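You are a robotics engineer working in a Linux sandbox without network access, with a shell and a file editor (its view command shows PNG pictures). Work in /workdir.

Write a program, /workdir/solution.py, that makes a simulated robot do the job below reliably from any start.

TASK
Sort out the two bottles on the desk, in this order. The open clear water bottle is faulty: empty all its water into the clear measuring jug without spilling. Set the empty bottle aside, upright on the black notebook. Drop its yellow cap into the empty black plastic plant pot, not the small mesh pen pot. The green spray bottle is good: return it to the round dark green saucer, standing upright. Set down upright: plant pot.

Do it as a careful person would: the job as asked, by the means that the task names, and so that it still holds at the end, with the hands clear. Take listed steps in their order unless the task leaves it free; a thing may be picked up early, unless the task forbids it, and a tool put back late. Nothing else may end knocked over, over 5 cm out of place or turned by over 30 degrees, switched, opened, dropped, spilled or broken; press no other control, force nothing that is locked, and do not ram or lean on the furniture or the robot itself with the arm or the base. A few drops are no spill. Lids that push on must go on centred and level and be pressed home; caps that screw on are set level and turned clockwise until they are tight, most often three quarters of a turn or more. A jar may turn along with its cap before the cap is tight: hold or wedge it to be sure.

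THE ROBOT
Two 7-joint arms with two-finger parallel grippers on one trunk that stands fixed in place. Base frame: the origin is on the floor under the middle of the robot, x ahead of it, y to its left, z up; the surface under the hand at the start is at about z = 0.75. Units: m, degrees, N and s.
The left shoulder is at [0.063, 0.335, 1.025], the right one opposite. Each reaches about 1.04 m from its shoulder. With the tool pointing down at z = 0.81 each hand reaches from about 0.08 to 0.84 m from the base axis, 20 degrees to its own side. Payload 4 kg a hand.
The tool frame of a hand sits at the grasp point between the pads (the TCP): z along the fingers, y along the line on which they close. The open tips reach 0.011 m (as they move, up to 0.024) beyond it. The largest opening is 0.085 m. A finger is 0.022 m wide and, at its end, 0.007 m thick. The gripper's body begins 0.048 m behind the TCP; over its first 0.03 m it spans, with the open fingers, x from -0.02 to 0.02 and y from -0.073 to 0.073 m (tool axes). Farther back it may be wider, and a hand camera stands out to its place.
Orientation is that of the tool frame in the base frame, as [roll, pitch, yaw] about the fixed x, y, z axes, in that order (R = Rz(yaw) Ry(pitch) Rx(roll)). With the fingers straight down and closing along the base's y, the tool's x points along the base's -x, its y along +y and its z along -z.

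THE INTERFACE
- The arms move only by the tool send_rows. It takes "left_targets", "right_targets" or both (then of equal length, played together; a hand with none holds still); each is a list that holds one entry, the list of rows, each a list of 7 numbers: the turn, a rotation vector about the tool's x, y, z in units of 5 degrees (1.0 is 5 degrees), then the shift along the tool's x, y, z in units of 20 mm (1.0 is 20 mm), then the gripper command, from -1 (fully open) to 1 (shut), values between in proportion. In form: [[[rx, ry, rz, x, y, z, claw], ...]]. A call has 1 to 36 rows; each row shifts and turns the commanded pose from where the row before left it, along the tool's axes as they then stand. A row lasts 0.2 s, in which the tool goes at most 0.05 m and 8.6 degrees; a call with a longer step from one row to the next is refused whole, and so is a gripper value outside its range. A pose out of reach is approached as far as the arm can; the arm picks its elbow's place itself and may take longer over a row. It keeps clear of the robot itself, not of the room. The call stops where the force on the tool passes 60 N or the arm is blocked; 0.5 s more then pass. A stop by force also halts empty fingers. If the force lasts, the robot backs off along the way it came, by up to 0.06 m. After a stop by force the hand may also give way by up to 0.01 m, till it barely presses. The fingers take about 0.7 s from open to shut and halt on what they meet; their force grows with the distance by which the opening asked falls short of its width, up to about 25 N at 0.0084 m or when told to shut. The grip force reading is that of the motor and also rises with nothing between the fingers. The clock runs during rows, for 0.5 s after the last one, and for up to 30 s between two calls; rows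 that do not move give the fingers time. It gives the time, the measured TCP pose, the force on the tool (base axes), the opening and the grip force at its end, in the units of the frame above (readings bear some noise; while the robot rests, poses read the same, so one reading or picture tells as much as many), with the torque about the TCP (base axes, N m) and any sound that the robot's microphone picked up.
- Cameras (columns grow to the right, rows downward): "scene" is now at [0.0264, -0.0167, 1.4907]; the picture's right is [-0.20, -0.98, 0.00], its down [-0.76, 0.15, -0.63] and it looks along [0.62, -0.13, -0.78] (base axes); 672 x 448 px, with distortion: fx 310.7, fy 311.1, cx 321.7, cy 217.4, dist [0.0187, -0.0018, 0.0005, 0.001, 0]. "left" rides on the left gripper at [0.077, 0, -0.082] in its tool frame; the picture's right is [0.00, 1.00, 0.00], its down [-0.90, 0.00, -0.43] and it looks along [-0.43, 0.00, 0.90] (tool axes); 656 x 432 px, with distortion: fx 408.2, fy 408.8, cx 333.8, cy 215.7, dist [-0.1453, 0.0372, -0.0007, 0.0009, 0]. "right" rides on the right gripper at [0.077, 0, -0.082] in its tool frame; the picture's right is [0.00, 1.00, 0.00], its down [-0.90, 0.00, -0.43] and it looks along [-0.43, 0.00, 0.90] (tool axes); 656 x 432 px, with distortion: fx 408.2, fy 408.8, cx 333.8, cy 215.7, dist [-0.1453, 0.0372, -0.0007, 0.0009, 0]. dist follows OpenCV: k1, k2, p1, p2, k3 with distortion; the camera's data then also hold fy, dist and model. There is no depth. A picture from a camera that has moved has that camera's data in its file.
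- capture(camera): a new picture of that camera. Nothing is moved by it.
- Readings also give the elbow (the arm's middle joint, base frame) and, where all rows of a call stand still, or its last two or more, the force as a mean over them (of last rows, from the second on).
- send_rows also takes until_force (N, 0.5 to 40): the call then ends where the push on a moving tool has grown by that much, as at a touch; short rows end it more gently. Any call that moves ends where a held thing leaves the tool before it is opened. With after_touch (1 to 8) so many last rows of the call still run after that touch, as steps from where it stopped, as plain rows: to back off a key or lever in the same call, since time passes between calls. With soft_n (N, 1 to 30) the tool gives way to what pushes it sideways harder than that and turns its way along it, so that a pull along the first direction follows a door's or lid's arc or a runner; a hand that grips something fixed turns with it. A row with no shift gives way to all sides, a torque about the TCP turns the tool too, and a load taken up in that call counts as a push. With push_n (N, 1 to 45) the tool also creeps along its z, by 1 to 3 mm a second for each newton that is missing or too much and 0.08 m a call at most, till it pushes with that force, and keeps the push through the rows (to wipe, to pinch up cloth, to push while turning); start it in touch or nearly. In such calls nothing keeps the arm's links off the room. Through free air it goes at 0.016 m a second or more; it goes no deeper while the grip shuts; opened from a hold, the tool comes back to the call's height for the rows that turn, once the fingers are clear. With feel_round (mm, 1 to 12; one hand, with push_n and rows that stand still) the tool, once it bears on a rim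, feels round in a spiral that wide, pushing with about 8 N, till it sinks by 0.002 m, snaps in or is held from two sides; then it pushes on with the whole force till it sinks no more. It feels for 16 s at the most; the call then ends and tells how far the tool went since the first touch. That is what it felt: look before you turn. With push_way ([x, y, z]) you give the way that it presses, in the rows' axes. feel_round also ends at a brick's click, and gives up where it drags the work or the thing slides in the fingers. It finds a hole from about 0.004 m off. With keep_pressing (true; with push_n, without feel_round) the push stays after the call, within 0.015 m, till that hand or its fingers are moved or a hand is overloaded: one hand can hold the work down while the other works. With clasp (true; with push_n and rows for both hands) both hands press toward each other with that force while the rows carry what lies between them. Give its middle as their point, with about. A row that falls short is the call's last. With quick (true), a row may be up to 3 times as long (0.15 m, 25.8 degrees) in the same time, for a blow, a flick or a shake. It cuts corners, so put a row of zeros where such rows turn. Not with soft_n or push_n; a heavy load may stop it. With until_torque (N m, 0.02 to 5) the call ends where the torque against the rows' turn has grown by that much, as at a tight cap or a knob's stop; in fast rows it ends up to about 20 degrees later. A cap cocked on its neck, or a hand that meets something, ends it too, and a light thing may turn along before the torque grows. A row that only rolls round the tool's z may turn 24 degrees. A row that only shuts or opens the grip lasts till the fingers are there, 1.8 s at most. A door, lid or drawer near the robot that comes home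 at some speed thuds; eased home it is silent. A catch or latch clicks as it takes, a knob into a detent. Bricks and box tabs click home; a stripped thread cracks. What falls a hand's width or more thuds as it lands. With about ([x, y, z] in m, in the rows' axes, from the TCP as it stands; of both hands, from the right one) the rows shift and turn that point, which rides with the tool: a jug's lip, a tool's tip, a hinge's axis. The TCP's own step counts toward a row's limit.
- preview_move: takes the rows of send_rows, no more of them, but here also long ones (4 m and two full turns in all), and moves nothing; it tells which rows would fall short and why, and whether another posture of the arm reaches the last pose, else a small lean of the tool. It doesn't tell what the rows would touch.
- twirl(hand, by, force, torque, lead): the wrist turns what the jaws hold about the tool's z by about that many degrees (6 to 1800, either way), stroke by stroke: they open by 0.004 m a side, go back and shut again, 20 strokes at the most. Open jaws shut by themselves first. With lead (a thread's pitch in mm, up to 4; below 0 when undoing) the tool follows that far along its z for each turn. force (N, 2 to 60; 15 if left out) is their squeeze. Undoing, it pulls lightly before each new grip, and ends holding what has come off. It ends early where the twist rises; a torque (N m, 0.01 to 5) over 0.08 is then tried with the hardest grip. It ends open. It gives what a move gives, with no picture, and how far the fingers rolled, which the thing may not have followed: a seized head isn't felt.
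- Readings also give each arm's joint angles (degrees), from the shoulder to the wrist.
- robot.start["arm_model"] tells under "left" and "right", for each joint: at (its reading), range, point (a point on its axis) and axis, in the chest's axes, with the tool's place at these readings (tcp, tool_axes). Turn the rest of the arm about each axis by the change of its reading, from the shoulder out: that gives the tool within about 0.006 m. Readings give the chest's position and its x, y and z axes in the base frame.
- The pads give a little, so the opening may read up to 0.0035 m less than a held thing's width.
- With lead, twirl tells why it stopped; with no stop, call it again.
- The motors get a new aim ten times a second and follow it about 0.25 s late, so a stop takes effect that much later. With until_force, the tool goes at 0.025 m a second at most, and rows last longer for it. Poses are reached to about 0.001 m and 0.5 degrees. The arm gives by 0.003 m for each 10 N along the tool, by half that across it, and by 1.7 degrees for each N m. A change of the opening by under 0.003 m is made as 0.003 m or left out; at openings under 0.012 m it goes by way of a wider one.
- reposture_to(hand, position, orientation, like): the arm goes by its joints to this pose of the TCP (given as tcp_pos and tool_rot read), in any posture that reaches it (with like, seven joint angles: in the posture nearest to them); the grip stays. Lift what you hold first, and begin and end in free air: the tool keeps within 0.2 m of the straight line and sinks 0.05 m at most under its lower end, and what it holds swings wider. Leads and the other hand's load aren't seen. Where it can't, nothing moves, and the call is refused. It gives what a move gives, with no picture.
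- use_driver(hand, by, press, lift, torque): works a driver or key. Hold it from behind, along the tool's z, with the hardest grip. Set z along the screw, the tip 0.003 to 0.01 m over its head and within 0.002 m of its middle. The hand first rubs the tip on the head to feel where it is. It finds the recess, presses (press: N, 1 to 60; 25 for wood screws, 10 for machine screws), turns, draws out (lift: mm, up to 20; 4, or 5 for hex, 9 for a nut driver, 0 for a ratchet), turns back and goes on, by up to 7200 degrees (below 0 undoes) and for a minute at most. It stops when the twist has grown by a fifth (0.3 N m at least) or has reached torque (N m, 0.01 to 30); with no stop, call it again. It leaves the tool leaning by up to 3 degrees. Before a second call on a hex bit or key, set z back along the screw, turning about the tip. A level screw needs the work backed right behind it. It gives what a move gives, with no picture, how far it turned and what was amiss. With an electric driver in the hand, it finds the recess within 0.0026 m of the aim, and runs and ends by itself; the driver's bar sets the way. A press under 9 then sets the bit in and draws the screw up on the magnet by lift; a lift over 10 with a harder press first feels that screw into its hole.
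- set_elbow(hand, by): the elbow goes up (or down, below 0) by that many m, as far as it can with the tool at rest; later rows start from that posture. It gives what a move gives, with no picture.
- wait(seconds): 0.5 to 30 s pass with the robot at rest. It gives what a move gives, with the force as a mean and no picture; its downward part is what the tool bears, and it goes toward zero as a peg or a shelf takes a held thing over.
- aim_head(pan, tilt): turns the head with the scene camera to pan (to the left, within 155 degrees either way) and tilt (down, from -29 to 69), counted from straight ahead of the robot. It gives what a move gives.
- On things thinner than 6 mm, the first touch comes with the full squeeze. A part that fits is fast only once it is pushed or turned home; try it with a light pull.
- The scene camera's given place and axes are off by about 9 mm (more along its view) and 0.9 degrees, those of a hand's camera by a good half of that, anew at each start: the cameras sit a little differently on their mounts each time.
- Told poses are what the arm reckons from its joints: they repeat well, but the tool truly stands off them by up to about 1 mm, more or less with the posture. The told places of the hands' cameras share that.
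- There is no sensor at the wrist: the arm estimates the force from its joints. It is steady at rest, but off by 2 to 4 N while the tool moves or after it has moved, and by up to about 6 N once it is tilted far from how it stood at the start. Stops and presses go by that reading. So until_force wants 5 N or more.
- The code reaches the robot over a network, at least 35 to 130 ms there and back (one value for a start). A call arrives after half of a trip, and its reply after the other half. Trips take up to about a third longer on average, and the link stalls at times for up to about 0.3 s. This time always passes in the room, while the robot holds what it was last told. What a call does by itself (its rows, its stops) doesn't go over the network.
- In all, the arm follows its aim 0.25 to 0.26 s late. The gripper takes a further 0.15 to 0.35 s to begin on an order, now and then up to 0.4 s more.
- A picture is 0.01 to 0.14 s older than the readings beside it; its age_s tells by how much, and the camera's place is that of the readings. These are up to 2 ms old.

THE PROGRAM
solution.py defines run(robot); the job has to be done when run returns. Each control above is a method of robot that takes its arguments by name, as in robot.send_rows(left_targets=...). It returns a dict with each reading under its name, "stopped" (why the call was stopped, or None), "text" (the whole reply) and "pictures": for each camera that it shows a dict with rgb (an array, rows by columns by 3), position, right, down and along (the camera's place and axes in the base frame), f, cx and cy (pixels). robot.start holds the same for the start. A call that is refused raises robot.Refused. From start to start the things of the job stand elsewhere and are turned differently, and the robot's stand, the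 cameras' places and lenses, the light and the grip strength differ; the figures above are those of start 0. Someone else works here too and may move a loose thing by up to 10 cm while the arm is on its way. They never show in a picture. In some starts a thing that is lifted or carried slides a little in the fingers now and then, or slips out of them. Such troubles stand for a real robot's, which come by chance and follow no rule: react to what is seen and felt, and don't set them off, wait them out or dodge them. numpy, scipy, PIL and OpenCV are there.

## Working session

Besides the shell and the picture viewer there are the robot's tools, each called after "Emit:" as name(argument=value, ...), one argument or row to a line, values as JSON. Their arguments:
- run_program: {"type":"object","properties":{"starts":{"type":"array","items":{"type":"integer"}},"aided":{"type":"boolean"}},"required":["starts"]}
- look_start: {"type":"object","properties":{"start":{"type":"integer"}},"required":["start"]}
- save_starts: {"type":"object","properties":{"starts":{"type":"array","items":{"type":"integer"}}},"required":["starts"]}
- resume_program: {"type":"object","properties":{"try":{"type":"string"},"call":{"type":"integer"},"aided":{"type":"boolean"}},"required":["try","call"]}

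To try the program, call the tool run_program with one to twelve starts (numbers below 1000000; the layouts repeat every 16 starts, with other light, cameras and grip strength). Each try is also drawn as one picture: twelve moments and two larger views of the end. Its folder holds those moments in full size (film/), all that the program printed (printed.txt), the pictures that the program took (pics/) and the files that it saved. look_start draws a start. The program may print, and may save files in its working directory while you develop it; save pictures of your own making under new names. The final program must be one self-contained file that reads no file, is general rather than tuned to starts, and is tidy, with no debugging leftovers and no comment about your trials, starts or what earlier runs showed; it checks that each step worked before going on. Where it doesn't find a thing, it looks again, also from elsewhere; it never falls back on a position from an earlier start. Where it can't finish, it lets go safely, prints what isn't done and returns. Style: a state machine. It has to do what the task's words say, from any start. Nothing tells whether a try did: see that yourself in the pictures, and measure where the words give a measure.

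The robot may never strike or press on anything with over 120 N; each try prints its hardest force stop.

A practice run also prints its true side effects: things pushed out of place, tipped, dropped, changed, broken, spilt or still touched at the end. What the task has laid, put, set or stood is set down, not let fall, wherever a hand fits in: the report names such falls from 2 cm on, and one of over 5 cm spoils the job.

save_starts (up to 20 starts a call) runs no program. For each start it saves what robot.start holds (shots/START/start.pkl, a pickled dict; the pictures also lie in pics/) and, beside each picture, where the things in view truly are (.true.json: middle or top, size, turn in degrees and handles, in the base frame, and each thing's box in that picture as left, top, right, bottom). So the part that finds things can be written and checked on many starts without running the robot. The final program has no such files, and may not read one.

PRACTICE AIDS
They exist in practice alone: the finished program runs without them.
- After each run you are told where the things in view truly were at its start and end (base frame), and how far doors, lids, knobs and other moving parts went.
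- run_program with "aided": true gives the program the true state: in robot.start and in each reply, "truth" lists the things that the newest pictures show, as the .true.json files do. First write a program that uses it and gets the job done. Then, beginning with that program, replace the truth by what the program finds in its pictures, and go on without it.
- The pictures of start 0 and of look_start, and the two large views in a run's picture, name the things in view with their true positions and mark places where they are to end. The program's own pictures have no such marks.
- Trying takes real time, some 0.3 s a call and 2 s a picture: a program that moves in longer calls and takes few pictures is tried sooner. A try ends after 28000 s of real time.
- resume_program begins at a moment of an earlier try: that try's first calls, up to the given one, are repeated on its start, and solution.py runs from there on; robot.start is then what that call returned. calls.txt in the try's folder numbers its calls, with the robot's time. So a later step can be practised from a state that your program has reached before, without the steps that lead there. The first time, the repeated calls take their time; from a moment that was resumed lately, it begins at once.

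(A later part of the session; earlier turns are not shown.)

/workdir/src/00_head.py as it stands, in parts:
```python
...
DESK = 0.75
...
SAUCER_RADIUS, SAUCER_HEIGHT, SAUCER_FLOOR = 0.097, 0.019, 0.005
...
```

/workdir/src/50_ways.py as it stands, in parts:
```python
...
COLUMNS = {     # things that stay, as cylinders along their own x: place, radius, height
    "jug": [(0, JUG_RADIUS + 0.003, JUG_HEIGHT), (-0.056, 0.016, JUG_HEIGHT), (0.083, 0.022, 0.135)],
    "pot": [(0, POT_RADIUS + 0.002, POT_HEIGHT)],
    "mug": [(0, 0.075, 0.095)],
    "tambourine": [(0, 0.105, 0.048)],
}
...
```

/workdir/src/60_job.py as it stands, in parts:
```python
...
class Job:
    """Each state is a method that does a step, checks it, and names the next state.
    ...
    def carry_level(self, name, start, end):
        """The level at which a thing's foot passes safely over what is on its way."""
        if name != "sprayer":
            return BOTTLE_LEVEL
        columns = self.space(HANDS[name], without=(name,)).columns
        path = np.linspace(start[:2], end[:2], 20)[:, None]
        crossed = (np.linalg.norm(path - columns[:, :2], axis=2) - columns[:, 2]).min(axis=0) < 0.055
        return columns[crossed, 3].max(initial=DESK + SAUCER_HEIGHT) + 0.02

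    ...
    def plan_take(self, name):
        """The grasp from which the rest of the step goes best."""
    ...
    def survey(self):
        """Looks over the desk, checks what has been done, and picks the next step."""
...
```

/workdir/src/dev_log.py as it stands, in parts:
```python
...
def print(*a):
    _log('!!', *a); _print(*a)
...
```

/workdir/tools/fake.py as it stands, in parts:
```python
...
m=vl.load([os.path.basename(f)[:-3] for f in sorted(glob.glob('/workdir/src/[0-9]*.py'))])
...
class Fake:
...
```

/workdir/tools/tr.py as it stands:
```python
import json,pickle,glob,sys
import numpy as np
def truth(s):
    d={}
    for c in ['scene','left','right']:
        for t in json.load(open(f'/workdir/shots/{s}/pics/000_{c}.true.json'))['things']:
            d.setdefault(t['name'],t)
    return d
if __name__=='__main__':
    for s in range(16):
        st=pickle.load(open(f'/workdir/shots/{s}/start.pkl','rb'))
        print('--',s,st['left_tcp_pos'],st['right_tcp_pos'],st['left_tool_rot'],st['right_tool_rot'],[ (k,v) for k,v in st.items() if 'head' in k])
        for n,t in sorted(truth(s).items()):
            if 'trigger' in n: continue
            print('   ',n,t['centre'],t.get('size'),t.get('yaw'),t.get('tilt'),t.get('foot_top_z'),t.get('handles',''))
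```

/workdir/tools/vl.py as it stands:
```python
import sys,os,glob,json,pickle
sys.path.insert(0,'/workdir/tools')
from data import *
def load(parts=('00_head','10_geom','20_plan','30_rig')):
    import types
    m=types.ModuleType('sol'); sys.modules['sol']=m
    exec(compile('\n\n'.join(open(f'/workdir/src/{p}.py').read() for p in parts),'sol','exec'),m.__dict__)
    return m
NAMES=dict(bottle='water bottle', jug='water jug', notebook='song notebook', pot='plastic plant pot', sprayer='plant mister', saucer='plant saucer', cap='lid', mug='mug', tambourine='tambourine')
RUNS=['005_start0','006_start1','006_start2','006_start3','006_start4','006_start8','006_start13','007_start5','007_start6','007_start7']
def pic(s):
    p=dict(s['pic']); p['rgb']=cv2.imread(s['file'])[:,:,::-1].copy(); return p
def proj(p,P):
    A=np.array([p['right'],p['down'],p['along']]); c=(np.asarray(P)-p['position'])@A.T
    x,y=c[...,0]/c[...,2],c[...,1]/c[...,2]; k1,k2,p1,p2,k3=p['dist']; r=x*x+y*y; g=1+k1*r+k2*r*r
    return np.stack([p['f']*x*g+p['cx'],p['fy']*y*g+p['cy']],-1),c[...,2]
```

View /workdir/runs/010_start51/film.png

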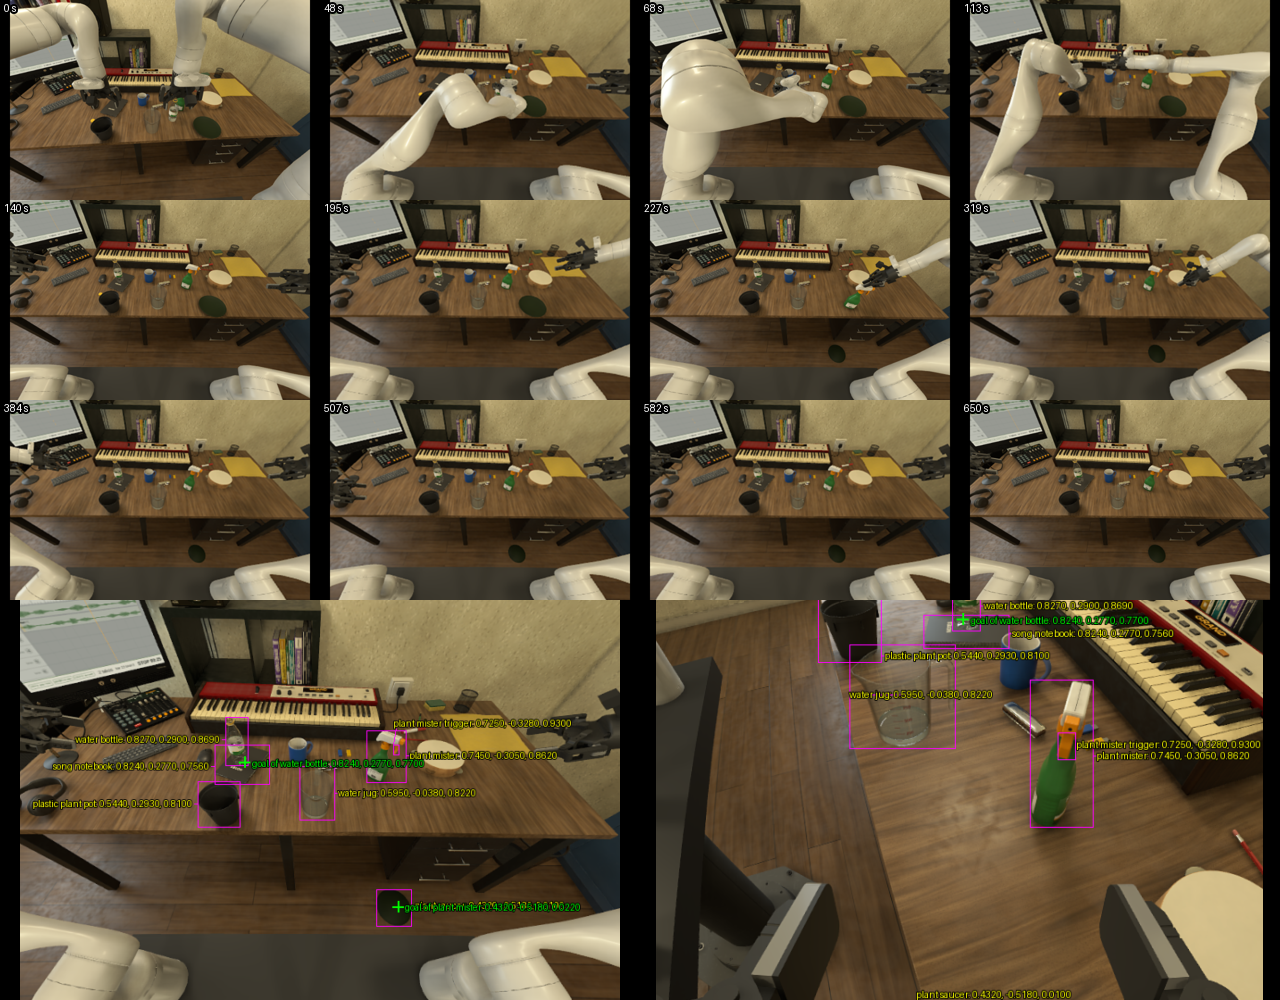

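```bash
cd /workdir && for d in runs/008* runs/009* runs/010*; do awk -v d=$d '/state (take_bottle)/{exit} /CHANGE/{print d, $0}' $d/log.txt; done; echo ---; grep -h "CHANGE" runs/009*/log.txt runs/010*/log.txt | grep -v -E "water bottle|mister| lid" | cut -c1-150; echo ---; for d in runs/009* runs/010*; do grep -h "CHANGE lid" $d/log.txt | head -1| cut -c1-120; done | sort | uniq -c | sort -rn | head -30; grep -A12 "held thing left" runs/010_start48/log.txt | grep -E "CHANGE|left the tool" | cut -c1-200
```

```text
---
  as_held bottle [(array([ 0.002, -0.001,  0.752]), 0.0788598599561055), (array([-0.01 , -0.016, -1.94 ]), 0.5701452117613132)] CHANGED
  as_held bottle [(array([-0.001,  0.003,  0.466]), 0.38285351574945525), (array([-0.002,  0.005,  1.412]), 0.5760032491287905)] CHANGED
  as_held bottle [(array([ 0.   , -0.006,  2.147]), 0.3440946759017941), (array([ 0.002, -0.013, -2.581]), 0.5448317618430958)] CHANGED
  as_held bottle [(array([ 0.002, -0.001,  0.26 ]), 0.4213394463896991), (array([-0.001, -0.005, -1.2  ]), 0.5867328728663453)] CHANGED
  as_held bottle [(array([-0.007, -0.003,  0.505]), 0.3497847118837416), (array([-0.009, -0.002,  3.899]), 0.5602009227936576)] CHANGED
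  CHANGE plant saucer [0.562, -0.444, 0.76] -> [0.432, -0.518, 0.01] tilt 180 yaw -1.0 
  as_held sprayer [(array([-0.004, -0.   ,  1.571]), 0.1861822747222803), (array([-0.026,  0.03 ,  6.144]), 0.5886506272250396)] CHANGED
---
      1   CHANGE lid [0.67, 0.47, 0.756] -> [0.569, 0.328, 0.977] tilt 0 yaw -70.0 inhand [ 1. -1.  1.] tilt 0
      1   CHANGE lid [0.67, 0.47, 0.756] -> [0.539, 0.394, 0.977] tilt 0 yaw -131.0 inhand [ 1. -0. -0.] tilt 0
      1   CHANGE lid [0.67, 0.42, 0.756] -> [0.595, 0.24, 0.977] tilt 1 yaw -110.0 inhand [3. 0. 0.] tilt 0
      1   CHANGE lid [0.67, 0.42, 0.756] -> [0.547, 0.293, 0.976] tilt 0 yaw -110.0 inhand [-3.  0.  0.] tilt 0
      1   CHANGE lid [0.67, 0.42, 0.756] -> [0.543, 0.293, 0.979] tilt 2 yaw -134.0 inhand [ 2. -0. -1.] tilt 0
      1   CHANGE lid [0.62, 0.47, 0.756] -> [0.553, 0.313, 0.976] tilt 1 yaw -110.0 inhand [ 3. -0.  0.] tilt 0
      1   CHANGE lid [0.62, 0.47, 0.756] -> [0.553, 0.312, 0.978] tilt 1 yaw -110.0 inhand [ 4. -0. -1.] tilt 0
      1   CHANGE lid [0.62, 0.42, 0.756] -> [0.565, 0.256, 0.977] tilt 0 yaw -110.0 inhand [ 1.  1. -1.] tilt 0
      1   CHANGE lid [0.62, 0.42, 0.756] -> [0.516, 0.279, 0.976] tilt 1 yaw -130.0 inhand [ 2.  1. -0.] tilt 0
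      1   CHANGE lid [0.62, 0.42, 0.756] -> [0.512, 0.239, 0.976] tilt 0 yaw -130.0 inhand [1. 0. 0.] tilt 0
      1   CHANGE lid [0.62, 0.42, 0.756] -> [0.497, 0.328, 0.977] tilt 0 yaw -130.0 inhand [1. 0. 0.] tilt 0
      1   CHANGE lid [0.62, 0.42, 0.756] -> [0.495, 0.33, 0.977] tilt 0 yaw -70.0 inhand [-1. -0. -1.] tilt 0
      1   CHANGE lid [0.62, 0.37, 0.756] -> [0.503, 0.275, 0.976] tilt 0 yaw -130.0 inhand [-1. -1.  0.] tilt 0
      1   CHANGE lid [0.57, 0.47, 0.756] -> [0.567, 0.441, 0.756] tilt 0 yaw -104.0 
      1   CHANGE lid [0.57, 0.47, 0.756] -> [0.551, 0.331, 0.978] tilt 0 yaw -110.0 inhand [-3. -0. -1.] tilt 0
      1   CHANGE lid [0.57, 0.47, 0.756] -> [0.468, 0.354, 0.978] tilt 0 yaw -126.0 inhand [ 1.  0. -1.] tilt 0
      1   CHANGE lid [0.57, 0.47, 0.756] -> [0.443, 0.422, 0.977] tilt 0 yaw -110.0 inhand [ 1. -0. -1.] tilt 0
      1   CHANGE lid [0.57, 0.42, 0.756] -> [0.457, 0.401, 0.973] tilt 24 yaw -148.0 inhand [-1.  1. -1.] tilt 24
      1   CHANGE lid [0.57, 0.42, 0.756] -> [0.446, 0.328, 0.976] tilt 1 yaw -130.0 inhand [ 4.  0. -0.] tilt 0
      1   CHANGE lid [0.57, 0.37, 0.756] -> [0.445, 0.309, 0.973] tilt 1 yaw -118.0 inhand [ 0. -0.  3.] tilt 0
# 59 send_rows left 8 t 151.1 [0.563, 0.4188, 0.9723] [  0  31  16  80  -8  71 -16] gap 0.0 27.5 F [0.9, 0.7, 1.4] stopped in row 4 (left hand): the held thing left the tool; the commanded pose is now
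!! drop_cap: the left hand was stopped: stopped in row 4 (left hand): the held thing left the tool; the commanded pose is now the measured one
  CHANGE lid [0.57, 0.47, 0.756] -> [0.567, 0.441, 0.756] tilt 0 yaw -104.0 
# 98 send_rows right 22 t 235.7 [0.5501, -0.4092, 0.9986] [ 35  21  59 103 -28  48  24] gap 0.0 21.2 F [0.2, 2.3, 2.2] stopped in row 13 (right hand): the held thing left the tool; the commanded pose 
!! stand_sprayer: the right hand was stopped: stopped in row 13 (right hand): the held thing left the tool; the commanded pose is now the measured one
  CHANGE plant mister [0.643, -0.216, 0.862] -> [0.565, -0.358, 0.862] tilt 0 yaw -6.0 
```

```bash
cd /workdir && grep -E "== state|left the tool|inhand" runs/008_start27/log.txt | cut -c1-170 | awk '!/inhand/ || NR%1==0' | head -40; for d in runs/008*; do echo $d $(grep -c "state take_bottle" $d/log.txt) $(grep -o "inhand \[[^]]*\]" $d/log.txt | tr -d ' ' | sed 's/inhand//' | uniq | tr '\n' ' ' | cut -c1-200); done
```

```text
== state survey 0
== state take_bottle 49
== state pour 104
  CHANGE water bottle [0.703, -0.205, 0.856] -> [0.516, 0.0, 1.04] tilt 1 yaw 158.0 inhand [-1. -0. -1.] tilt 0
== state stand_bottle 255
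  CHANGE water bottle [0.518, -0.001, 1.041] -> [0.836, 0.306, 0.904] tilt 0 yaw -144.0 inhand [-2. -0. -1.] tilt 0
== state recover 310
== state survey 314
== state stand_bottle 372
  CHANGE water bottle [0.836, 0.306, 0.904] -> [0.801, 0.337, 0.903] tilt 1 yaw 170.0 inhand [-2. -1. -1.] tilt 0
== state recover 426
# 61 send_rows left 16 t 179.0 [0.7976, 0.339, 1.0025] [-51  84 -98  73  56  40  34] gap 0.0136 2.4 F [2.2, -0.1, -0.1] stopped in row 10 (left hand): the held thing left
== state recover 499
== state survey 515
== state take_bottle 539
== state recover 539
== state survey 565
== state take_bottle 583
== state recover 583
== state survey 608
== state take_bottle 625
== state recover 625
== state survey 645
== state take_bottle 664
== state recover 664
== state survey 684
== state take_bottle 706
== state recover 706
== state survey 725
== state take_bottle 743
== state give_up 743
runs/008_start21 4 [-2.0.-2.] [-1.-0.-1.] [-1.1.-3.] [-1.0.-2.] [-1.1.-3.] [-0.-0.-1.] [-0.0.-2.] [-0.1.0.] [1.1.0.]
runs/008_start23 3 [-2.-2.-1.] [-2.-1.-1.] [-0.-1.-2.] [-1.-1.0.] [-0.-2.1.] [-0.-1.1.] [1.-1.0.]
runs/008_start25 3 [-1.0.-1.] [-1.-0.-0.] [-1.-1.-0.] [-1.0.-0.] [-1.-0.0.] [0.0.1.] [1.0.1.]
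runs/008_start27 7 [-1.-0.-1.] [-2.-0.-1.] [-2.-1.-1.]
runs/008_start28 3 [-1.-1.-1.] [-1.0.-0.] [-1.-0.-0.] [-1.1.-1.] [-1.0.-1.] [0.1.-1.]
runs/008_start30 3 [1.0.1.] [-0.1.1.] [1.1.1.] [0.1.1.] [-0.1.1.] [-0.0.0.] [0.1.1.]
```

```bash
cd /workdir && python3 - <<'EOF'
def sub(f,a,b):
    s=open(f).read(); assert s.count(a)==1,(f,a,s.count(a)); open(f,'w').write(s.replace(a,b))
J='src/60_job.py'
sub(J,'''initial=DESK + SAUCER_HEIGHT) + 0.02''','''initial=DESK + SAUCER_HEIGHT) + 0.048''')
sub(J,'''"""The level at which a thing's foot passes safely over what is on its way."""''','''"""The level at which a thing's foot passes over what is on its way, even if it sags in the fingers."""''')
EOF
cat > /tmp/t5.py <<'EOF'
import sys; sys.path.insert(0,'/workdir/tools')
from fake import *
if sys.argv[1]=='ring': m.COLUMNS['jug']=[(0,m.JUG_RADIUS+.012,m.JUG_HEIGHT),(0,.105,.135)]
out=[]
for n in range(16):
    F=Fake(n,'none'); job=F.job=m.Job(F); job.survey()
    try:
        p=job.plan_take('bottle'); w=p.story[0][3][0]; out.append('%.2f/%d'%(p.ease[0],w.cost/3*1000))
    except m.Setback: out.append('FAIL')
print(sys.argv[1],*out)
EOF
export OMP_NUM_THREADS=1 OPENBLAS_NUM_THREADS=1; python3 /tmp/t5.py ring & python3 /tmp/t5.py handle; wait
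```

```text
ring 0.92/73 0.90/73 0.92/73 0.12/73 0.51/73 0.83/73 0.92/73 0.52/81 0.92/73 0.92/73 0.71/73 0.89/73 0.92/73 0.15/73 0.92/73 0.20/73
handle 0.82/61 0.79/48 0.76/47 0.50/47 0.95/62 0.91/53 0.91/58 0.24/47 0.94/52 0.96/55 0.72/47 0.89/64 0.91/55 0.86/56 0.93/52 0.96/58
```

```bash
cd /workdir; ls; wc -l src/*; cat tools/build.sh; cat src/00_head.py
```

```text
old
pics
runs
shots
solution.py
src
start0
tools
view
   54 src/00_head.py
   63 src/10_geom.py
  220 src/20_plan.py
   97 src/30_rig.py
  430 src/40_vision.py
  214 src/50_ways.py
  400 src/60_job.py
   80 src/dev_log.py
 1558 total
#!/bin/bash
# build.sh [dev]
cd /workdir
python3 - "$1" <<'PY'
import sys,glob
parts=[open(f).read().strip('\n') for f in sorted(glob.glob('src/[0-9]*.py'))]
if sys.argv[1]=='dev': parts.append(open('src/dev_log.py').read())
open('solution.py','w').write('\n\n\n'.join(parts)+'\n')
PY
"""Sorts out the two bottles on the desk.

The left hand empties the water bottle into the jug, stands it on the notebook
and drops its cap into the plant pot; the right hand stands the spray bottle on
the saucer. Things are found by fitting their shapes to the pictures, and every
move is tried on a model of the arm first. Job is the state machine on top.

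Lengths are in metres and angles in degrees; joint vectors are in radians.
A pose is a pair of a position and a matrix whose columns are the axes.
"""
from collections import Counter
from contextlib import suppress
from copy import copy
from dataclasses import dataclass, field, replace
from itertools import product

import cv2
import numpy as np
from scipy.optimize import least_squares
from scipy.spatial.transform import Rotation

UP = np.array([0.0, 0.0, 1.0])
OTHER = {"left": "right", "right": "left"}

DESK = 0.75
DESK_AREA = np.array([[0.38, -0.74], [0.98, 0.66]])
CLUTTER_TOP = DESK + 0.05       # the flat things lying about
PIANO_TOP = DESK + 0.115

BOTTLE_RADIUS, BOTTLE_HEIGHT = 0.032, 0.213
JUG_RADIUS, JUG_HEIGHT = 0.059, 0.145
POT_RADIUS, POT_HEIGHT, POT_FLOOR = 0.065, 0.12, 0.003
CAP_RADIUS, CAP_HEIGHT = 0.016, 0.013
NOTEBOOK_HALF, NOTEBOOK_HEIGHT = np.array([0.076, 0.105]), 0.013
SAUCER_RADIUS, SAUCER_HEIGHT, SAUCER_FLOOR = 0.097, 0.019, 0.005


class Setback(Exception):
    """A step did not work out; the state machine decides what follows."""


@dataclass
class Thing:
    """Where a thing is: the foot of its upright axis, and its own axes."""
    foot: np.ndarray
    axes: np.ndarray = field(default_factory=lambda: np.eye(3))

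    @property
    def upright(self):
        return self.axes[2, 2] > 0.9

    def at(self, height):
        """The point that far up its axis."""
        return self.foot + height * self.axes[:, 2]
```

```bash
cd /workdir; cat src/60_job.py
```

```text
# ---------------------------------------------------------------- the state machine

STEPS = {
    "pour": "empty the water bottle into the jug",
    "bottle": "stand the water bottle on the notebook",
    "cap": "drop the cap into the plant pot",
    "sprayer": "stand the spray bottle on the saucer",
}
HANDS = {"bottle": "left", "cap": "left", "sprayer": "right"}
GOALS = {"bottle": ("notebook", NOTEBOOK_HEIGHT), "sprayer": ("saucer", SAUCER_FLOOR)}
LOOKOUTS = [np.array([x, y, DESK]) for y in (0.38, 0.0, -0.38) for x in (0.55, 0.78)]
TRIES = 6           # setbacks that one state may have
MOVED = 0.16        # how far round its last place a thing is looked for first


class Job:
    """Each state is a method that does a step, checks it, and names the next state.

    survey -> take_bottle -> pour -> stand_bottle -> survey -> take_cap -> drop_cap
           -> survey -> take_sprayer -> stand_sprayer -> survey -> end
    A setback leads by recover to a new survey, and one too many to give_up.
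    """

    def __init__(self, robot):
        self.rig = Rig(robot)
        self.eyes = Eyes(self.rig)
        self.things = self.eyes.things
        self.holds = {side: None for side in OTHER}
        self.taken_from = {}
        self.rests = {}             # where each hand was last parked
        self.done = set()
        self.setbacks = Counter()

    def run(self):
        state = "survey"
        while state != "end":
            try:
                state = getattr(self, state)()
            except Setback as setback:
                print(f"{state}: {setback}")
                self.setbacks[state] += 1
                state = "recover" if self.setbacks[state] < TRIES else "give_up"
        for step, words in STEPS.items():
            if step not in self.done:
                print(f"Not done: {words}.")

    # ---- planning

    def space(self, side, hold=None, without=(), **settings):
        """What that arm has to mind with this hold, or with the one that it has."""
        hold, other_hold = hold or self.holds[side], self.holds[OTHER[side]]
        absent = [*without, *(each.name for each in (hold, other_hold) if each)]
        columns = [column for name, thing in self.things.items() if name not in absent
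                   for column in columns_of(name, thing)]
        others = self.rig.balls(OTHER[side])
        if other_hold:
            others = np.vstack([others, placed(other_hold.balls(), *self.rig.pose(OTHER[side]))])
        space = Space(np.reshape(columns, (-1, 4)), others, hand_balls(hold.gap if hold else FULL_GAP),
                      hold.balls() if hold else NO_BALLS, DESK - 0.01 if hold and hold.name == "cap" else CLUTTER_TOP)
        return replace(space, **settings)

    def search(self, side):
        return Search(self.rig.arms[side], self.rig.joints(side))

    def goal(self, name):
        support, height = GOALS[name]
        return self.things[support].at(height)

    def carry_level(self, name, start, end):
        """The level at which a thing's foot passes over what is on its way, even if it sags in the fingers."""
        if name != "sprayer":
            return BOTTLE_LEVEL
        columns = self.space(HANDS[name], without=(name,)).columns
        path = np.linspace(start[:2], end[:2], 20)[:, None]
        crossed = (np.linalg.norm(path - columns[:, :2], axis=2) - columns[:, 2]).min(axis=0) < 0.055
        return columns[crossed, 3].max(initial=DESK + SAUCER_HEIGHT) + 0.048

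    def grasps(self, name):
        thing = self.things[name]
        if not thing.upright:
            return fallen_grasps(name, thing)
        return {"bottle": bottle_grasps, "cap": cap_grasps, "sprayer": sprayer_grasps}[name](thing)

    def lift_level(self, name):
        foot = self.things[name].foot
        return self.carry_level(name, foot, self.goal(name) if name in GOALS else foot)

    def plan_take(self, name):
        """The grasp from which the rest of the step goes best."""
        side, grasps = HANDS[name], self.grasps(name)
        floor = CLUTTER_TOP if self.things[name].upright and name != "cap" else DESK - 0.03
        search = self.search(side).swing(stretch(grasps, np.s_[:1]), self.space(side, floor=DESK + 0.18), seeds=36)
        plans = []
        for branch in search.split(lambda way: way.label[1:]):
            kind = [way for way in grasps if way.label[1:] == branch.first[0].label[1:]]
            hold, hand = kind[0].hold, hand_balls(kind[0].opening)
            ways = [replace(lift, label=(way.label, lift.label)) for way in kind
                    for lift in lifts(hold, way.poses[-1], self.lift_level(name))]
            with suppress(Setback):
                branch.glide(stretch(kind, np.s_[1:]), self.space(side, without=(name,), hand=hand, floor=floor), Way.same)
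                branch.glide(ways, self.space(side, hold, floor=floor, load=NO_BALLS),
                             lambda grasp, lift: grasp.label == lift.label[0])
                plans.append(self.plan_use(branch, hold))
                if branch.ease[0] > 0.8:
                    break
        if not plans:
            raise Setback(f"there is no way to take the {name} and go on")
        return max(plans, key=lambda plan: plan.merit)

    def plan_use(self, search, hold):
        """Carries a search on through all that is still to be done with the held thing."""
        if hold.name == "cap":
            return search.glide(cap_drops(self.things["pot"]), self.space("left", hold, without=("pot",)))
        if hold.name == "bottle" and "pour" not in self.done:
            self.plan_pour(search, hold)
        return self.plan_stand(search, hold, self.goal(hold.name))

    def plan_pour(self, search, hold, label=None):
        space = self.space("left", hold, floor=PIANO_TOP)
        ways = [way for way in pours(hold, self.things["jug"], space) if label in (None, way.label)]
        return search.glide(ways, space).glide(stretch(ways, np.s_[-3::-2]), space, Way.same)

    def plan_stand(self, search, hold, spot):
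        side = HANDS[hold.name]
        ways = set_downs(hold, spot, self.carry_level(hold.name, self.things[hold.name].foot, spot))
        space = self.space(side, hold)
        search.glide(stretch(ways, np.s_[:3]), space)
        return search.glide(stretch(ways, np.s_[3:]), replace(space, hand=hand_balls(FULL_GAP), load=NO_BALLS), Way.same)

    # ---- looking

    def viewpoint(self, side, target, yaws=range(-180, 180, 30), pitches=(55, 40, 70), distances=(0.45, 0.55)):
        """A posture in which a free hand's camera looks at the target."""
        space = self.space(side, floor=DESK + 0.24)
        ways = view_ways(target, yaws, pitches, distances, space.others)
        return self.search(side).swing(ways, space, seeds=12).first[1]

    def peek(self, side, posture):
        """A view from that posture; the arm comes back afterward."""
        back = self.rig.joints(side)
        self.rig.swing(side, posture)
        view = self.eyes.view(side)
        self.rig.swing(side, back)
        return view

    def park(self, side):
        """Takes a free hand out of the head's view, to where it overlooks its half of the desk."""
        if side not in self.rests or np.linalg.norm(self.rig.pose(side)[0] - self.rests[side]) > 0.02:
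            sign = 1 if side == "left" else -1
            self.rig.swing(side, self.viewpoint(side, np.array([0.62, 0.26 * sign, DESK + 0.03]),
                                                [-sign * yaw for yaw in (55, 70, 85)], (52, 62), (0.58,)))
            self.rests[side] = self.rig.pose(side)[0]

    def seek(self, name, views):
        """Takes closer looks for a thing: where it seems to be, and all over the desk."""
        views, tried = list(views), []
        hint = self.things.get(name) or self.things.get("pot") or Thing(LOOKOUTS[0])
        for lookout in sorted(LOOKOUTS, key=lambda spot: apart(spot, hint.foot)):
            if self.eyes.find(name, views):
                return
            for spot in (self.eyes.hunch, lookout):
                side = "left" if spot[1] >= 0 else "right"
                side = OTHER[side] if self.holds[side] else side
                if all(apart(spot, old) > 0.08 for old in tried):
                    tried.append(spot)
                    with suppress(Setback):
                        views.append(self.peek(side, self.viewpoint(side, spot, pitches=(60, 72))))
                    if self.eyes.find(name, views):
                        return
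        raise Setback(f"the {name} is not to be found")

    def peer_into_pot(self):
        posture = self.viewpoint("left", self.things["pot"].foot, pitches=(84, 78), distances=(0.42, 0.5))
        return self.eyes.cap_in_pot(self.peek("left", posture))

    def confirm(self, name, views, tolerance):
        """Brings a thing's place up to date, and makes sure that it is about where it was."""
        last = self.things[name]
        thing = self.eyes.find(name, views, MOVED)
        if thing is None:
            raise Setback(f"the {name} is no longer seen")
        turned = name == "sprayer" and angle_between(thing.axes[:, 0], last.axes[:, 0]) > 20
        if turned or angle_between(thing.axes[:, 2], last.axes[:, 2]) > 20 or apart(thing.foot, last.foot) > tolerance:
            raise Setback(f"the {name} has moved")

    def watch(self, side, name, posture):
        """Has the free hand check where a thing is and how the load sits in the other hand; gives its view."""
        views = [self.peek(OTHER[side], posture), self.eyes.view(side), self.eyes.view("scene")]
        self.holds[side] = self.eyes.as_held(self.held(side), self.rig.pose(side), views)
        self.confirm(name, views[::2], 0.03)
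        return views[0]

    def stands_on_goal(self, name):
        thing = self.things[name]
        return thing.upright and apart(thing.foot, self.goal(name)) < 0.05

    # ---- handling

    def feels(self, side):
        """Whether the fingers still feel the held thing, whose last place is noted."""
        hold = self.holds[side]
        self.things[hold.name] = hold.thing(self.rig.pose(side))
        return abs(self.rig.gap(side) - hold.gap) < 0.007

    def held(self, side):
        if not self.feels(side):
            raise Setback(f"the {self.holds[side].name} is not held properly")
        return self.holds[side]

    def take(self, name):
        rig, side = self.rig, HANDS[name]
        plan = self.plan_take(name)
        (grasp, lookout), _, (lift, _) = plan.story[0][:3]
        rig.swing(side, lookout)
        self.confirm(name, [self.eyes.view(side)], 0.03)
        grasp = labelled(self.grasps(name), grasp.label)
        if grasp.opening < FULL_GAP:
            rig.grip(side, grasp.opening)
        rig.move(side, grasp.poses[1:2], step=0.02)
        self.confirm(name, [self.eyes.view(side)], 0.015)
        grasp = labelled(self.grasps(name), grasp.label)
        rig.move(side, grasp.poses[1:], step=0.005, until_force=12)
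        rig.grip(side, 0)
        self.taken_from[name] = self.things[name].foot
        self.holds[side] = grasp.hold
        lift = labelled(lifts(grasp.hold, grasp.poses[-1], self.lift_level(name)), lift.label[1])
        self.held(side)
        rig.move(side, lift.poses, step=0.015, turn_step=4)
        self.held(side)

    def release(self, side, gap, poses):
        self.held(side)
        self.rig.grip(side, gap)
        self.holds[side] = None
        self.rig.move(side, poses, step=0.015)

    def tip_out(self, poses):
        """Tips the bottle along the poses, lets it drain, and rights it again whatever happens."""
        rig = self.rig
        try:
            rig.move("left", poses[:DRY_TILTS], step=0.02, turn_step=5)
            rig.move("left", poses[DRY_TILTS:-2], step=0.01, turn_step=1.2)
            rig.move("left", poses[-2:], step=0.01, turn_step=2)
            rig.call("wait", seconds=3)
            self.held("left")
        finally:
            tilt = angle_between(self.holds["left"].thing(rig.pose("left")).axes[:, 2], UP)
            rig.move("left", [pose for pose, each in zip(poses, POUR_TILTS) if each < max(tilt - 3, 1)][::-1], step=0.02)

    def stand(self, name):
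        rig, side = self.rig, HANDS[name]
        way, _ = self.plan_stand(self.search(side), self.held(side), self.goal(name)).first
        rig.move(side, way.poses[:2], step=0.018, turn_step=4)
        self.watch(side, GOALS[name][0], self.viewpoint(OTHER[side], self.goal(name) + 0.11 * UP))
        way = labelled(set_downs(self.holds[side], self.goal(name), DESK), way.label)
        rig.move(side, way.poses[1:2], step=0.01, turn_step=3)
        rig.lower_till_touch(side, way.poses[2])
        self.release(side, FULL_GAP, way.poses[3:])
        self.done.add(name)
        return "survey"

    def put_back(self, side):
        """Stands the held thing where it was taken from, or else right below the hand."""
        rig, hold = self.rig, self.held(side)
        spots = [self.taken_from[hold.name], self.things[hold.name].foot]
        for spot in spots:
            spot = np.array([*spot[:2], self.eyes.support(spot[None])[0]])
            with suppress(Setback):
                way, _ = self.plan_stand(self.search(side), hold, spot).first
                rig.move(side, way.poses[:2], step=0.018, turn_step=4)
                rig.lower_till_touch(side, way.poses[2])
                return self.release(side, FULL_GAP, way.poses[3:])
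        rig.lower_till_touch(side, hold.at_level(rig.pose(side), DESK))
        self.release(side, FULL_GAP, [backed(rig.pose(side), 0.07)])

    def clear_hand(self, side):
        """Draws an empty hand back and up from among the things, and opens it."""
        rig = self.rig
        if 0.004 < rig.gap(side) < FULL_GAP - 0.02:
            rig.grip(side, rig.gap(side) + 0.02)
        if rig.pose(side)[0][2] < DESK + 0.3:
            off = backed(rig.pose(side), 0.07)
            with suppress(Setback):
                rig.move(side, [off, raised(off, max(0.0, DESK + 0.3 - off[0][2]))], step=0.015)
        rig.grip(side, FULL_GAP)

    # ---- states

    def survey(self):
        """Looks over the desk, checks what has been done, and picks the next step."""
        for side in ("right", "left"):
            if not self.holds[side]:
                self.park(side)
        self.rig.call("aim_head", pan=0, tilt=50)
        views = self.eyes.all_views()
        held = [hold.name for hold in self.holds.values() if hold]
        seen = [name for name in LOOKS if name in held or name == "cap" and name in self.done
                or self.eyes.find(name, views)]

        def need(*names):
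            for name in names:
                if name not in seen:
                    self.seek(name, views)
                    seen.append(name)

        for name in self.done & GOALS.keys():
            need(GOALS[name][0], name)
            if not self.stands_on_goal(name):
                self.done.remove(name)
                raise Setback(f"the {name} does not stand on the {GOALS[name][0]}")
        if "bottle" not in self.done:
            need("pot", "sprayer", "notebook", "bottle", *(() if "pour" in self.done else ("jug",)))
            return "take_bottle" if "bottle" not in held else "stand_bottle" if "pour" in self.done else "pour"
        if "cap" not in self.done:
            need("pot")
            if "cap" not in seen and self.peer_into_pot():
                self.done.add("cap")
                return "survey"
            need("cap")
            return "drop_cap" if "cap" in held else "take_cap"
        if "sprayer" not in self.done:
            need("saucer", "sprayer")
            return "stand_sprayer" if "sprayer" in held else "take_sprayer"
        return "end"

    def take_bottle(self):
        self.take("bottle")
        return "stand_bottle" if "pour" in self.done else "pour"

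    def pour(self):
        """A bottle that gives no water when tipped out a second time is empty."""
        way, _ = self.plan_use(self.search("left"), self.held("left")).first
        self.rig.move("left", way.poses[:1], step=0.02, turn_step=5)
        posture = self.viewpoint("right", self.things["jug"].at(JUG_HEIGHT), pitches=(50, 40, 62), distances=(0.5, 0.58))
        for _ in range(2):
            before = self.watch("left", "jug", posture)
            self.tip_out(self.plan_pour(self.search("left"), self.holds["left"], way.label).first[0].poses)
            if self.eyes.water_came(before, self.peek("right", posture)):
                break
            print("pour: no water is seen to have come into the jug")
        self.done.add("pour")
        return "stand_bottle"

    def stand_bottle(self):
        return self.stand("bottle")

    def take_cap(self):
        self.take("cap")
        return "drop_cap"

    def drop_cap(self):
        rig = self.rig
        way, _ = self.plan_use(self.search("left"), self.held("left")).first
        rig.move("left", way.poses[:1], step=0.02)
        self.confirm("pot", [self.eyes.view("left")], 0.04)
        way = labelled(cap_drops(self.things["pot"]), way.label)
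        rig.move("left", way.poses[:2], step=0.015)
        self.release("left", 0.045, way.poses[2:])
        rig.grip("left", FULL_GAP)
        del self.things["cap"]
        if not self.eyes.cap_in_pot(self.eyes.view("left")):
            raise Setback("the cap is not seen in the pot")
        self.done.add("cap")
        return "survey"

    def take_sprayer(self):
        self.take("sprayer")
        return "stand_sprayer"

    def stand_sprayer(self):
        return self.stand("sprayer")

    def recover(self):
        """Notes what has been lost and frees the hands; a hold that fails a second time is given up."""
        for side, hold in self.holds.items():
            if hold and not self.feels(side):
                self.holds[side] = None
            elif hold and hold.doubted:
                self.put_back(side)
            elif hold:
                hold.doubted = True
            if not self.holds[side]:
                self.clear_hand(side)
        return "survey"

    def give_up(self):
        """Sets down what is held and takes the hands away."""
        for side in OTHER:
            with suppress(Setback):
                if self.holds[side]:
                    self.put_back(side)
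            self.holds[side] = None
            with suppress(Setback):
                self.clear_hand(side)
                self.park(side)
        return "end"


def run(robot):
    Job(robot).run()
```

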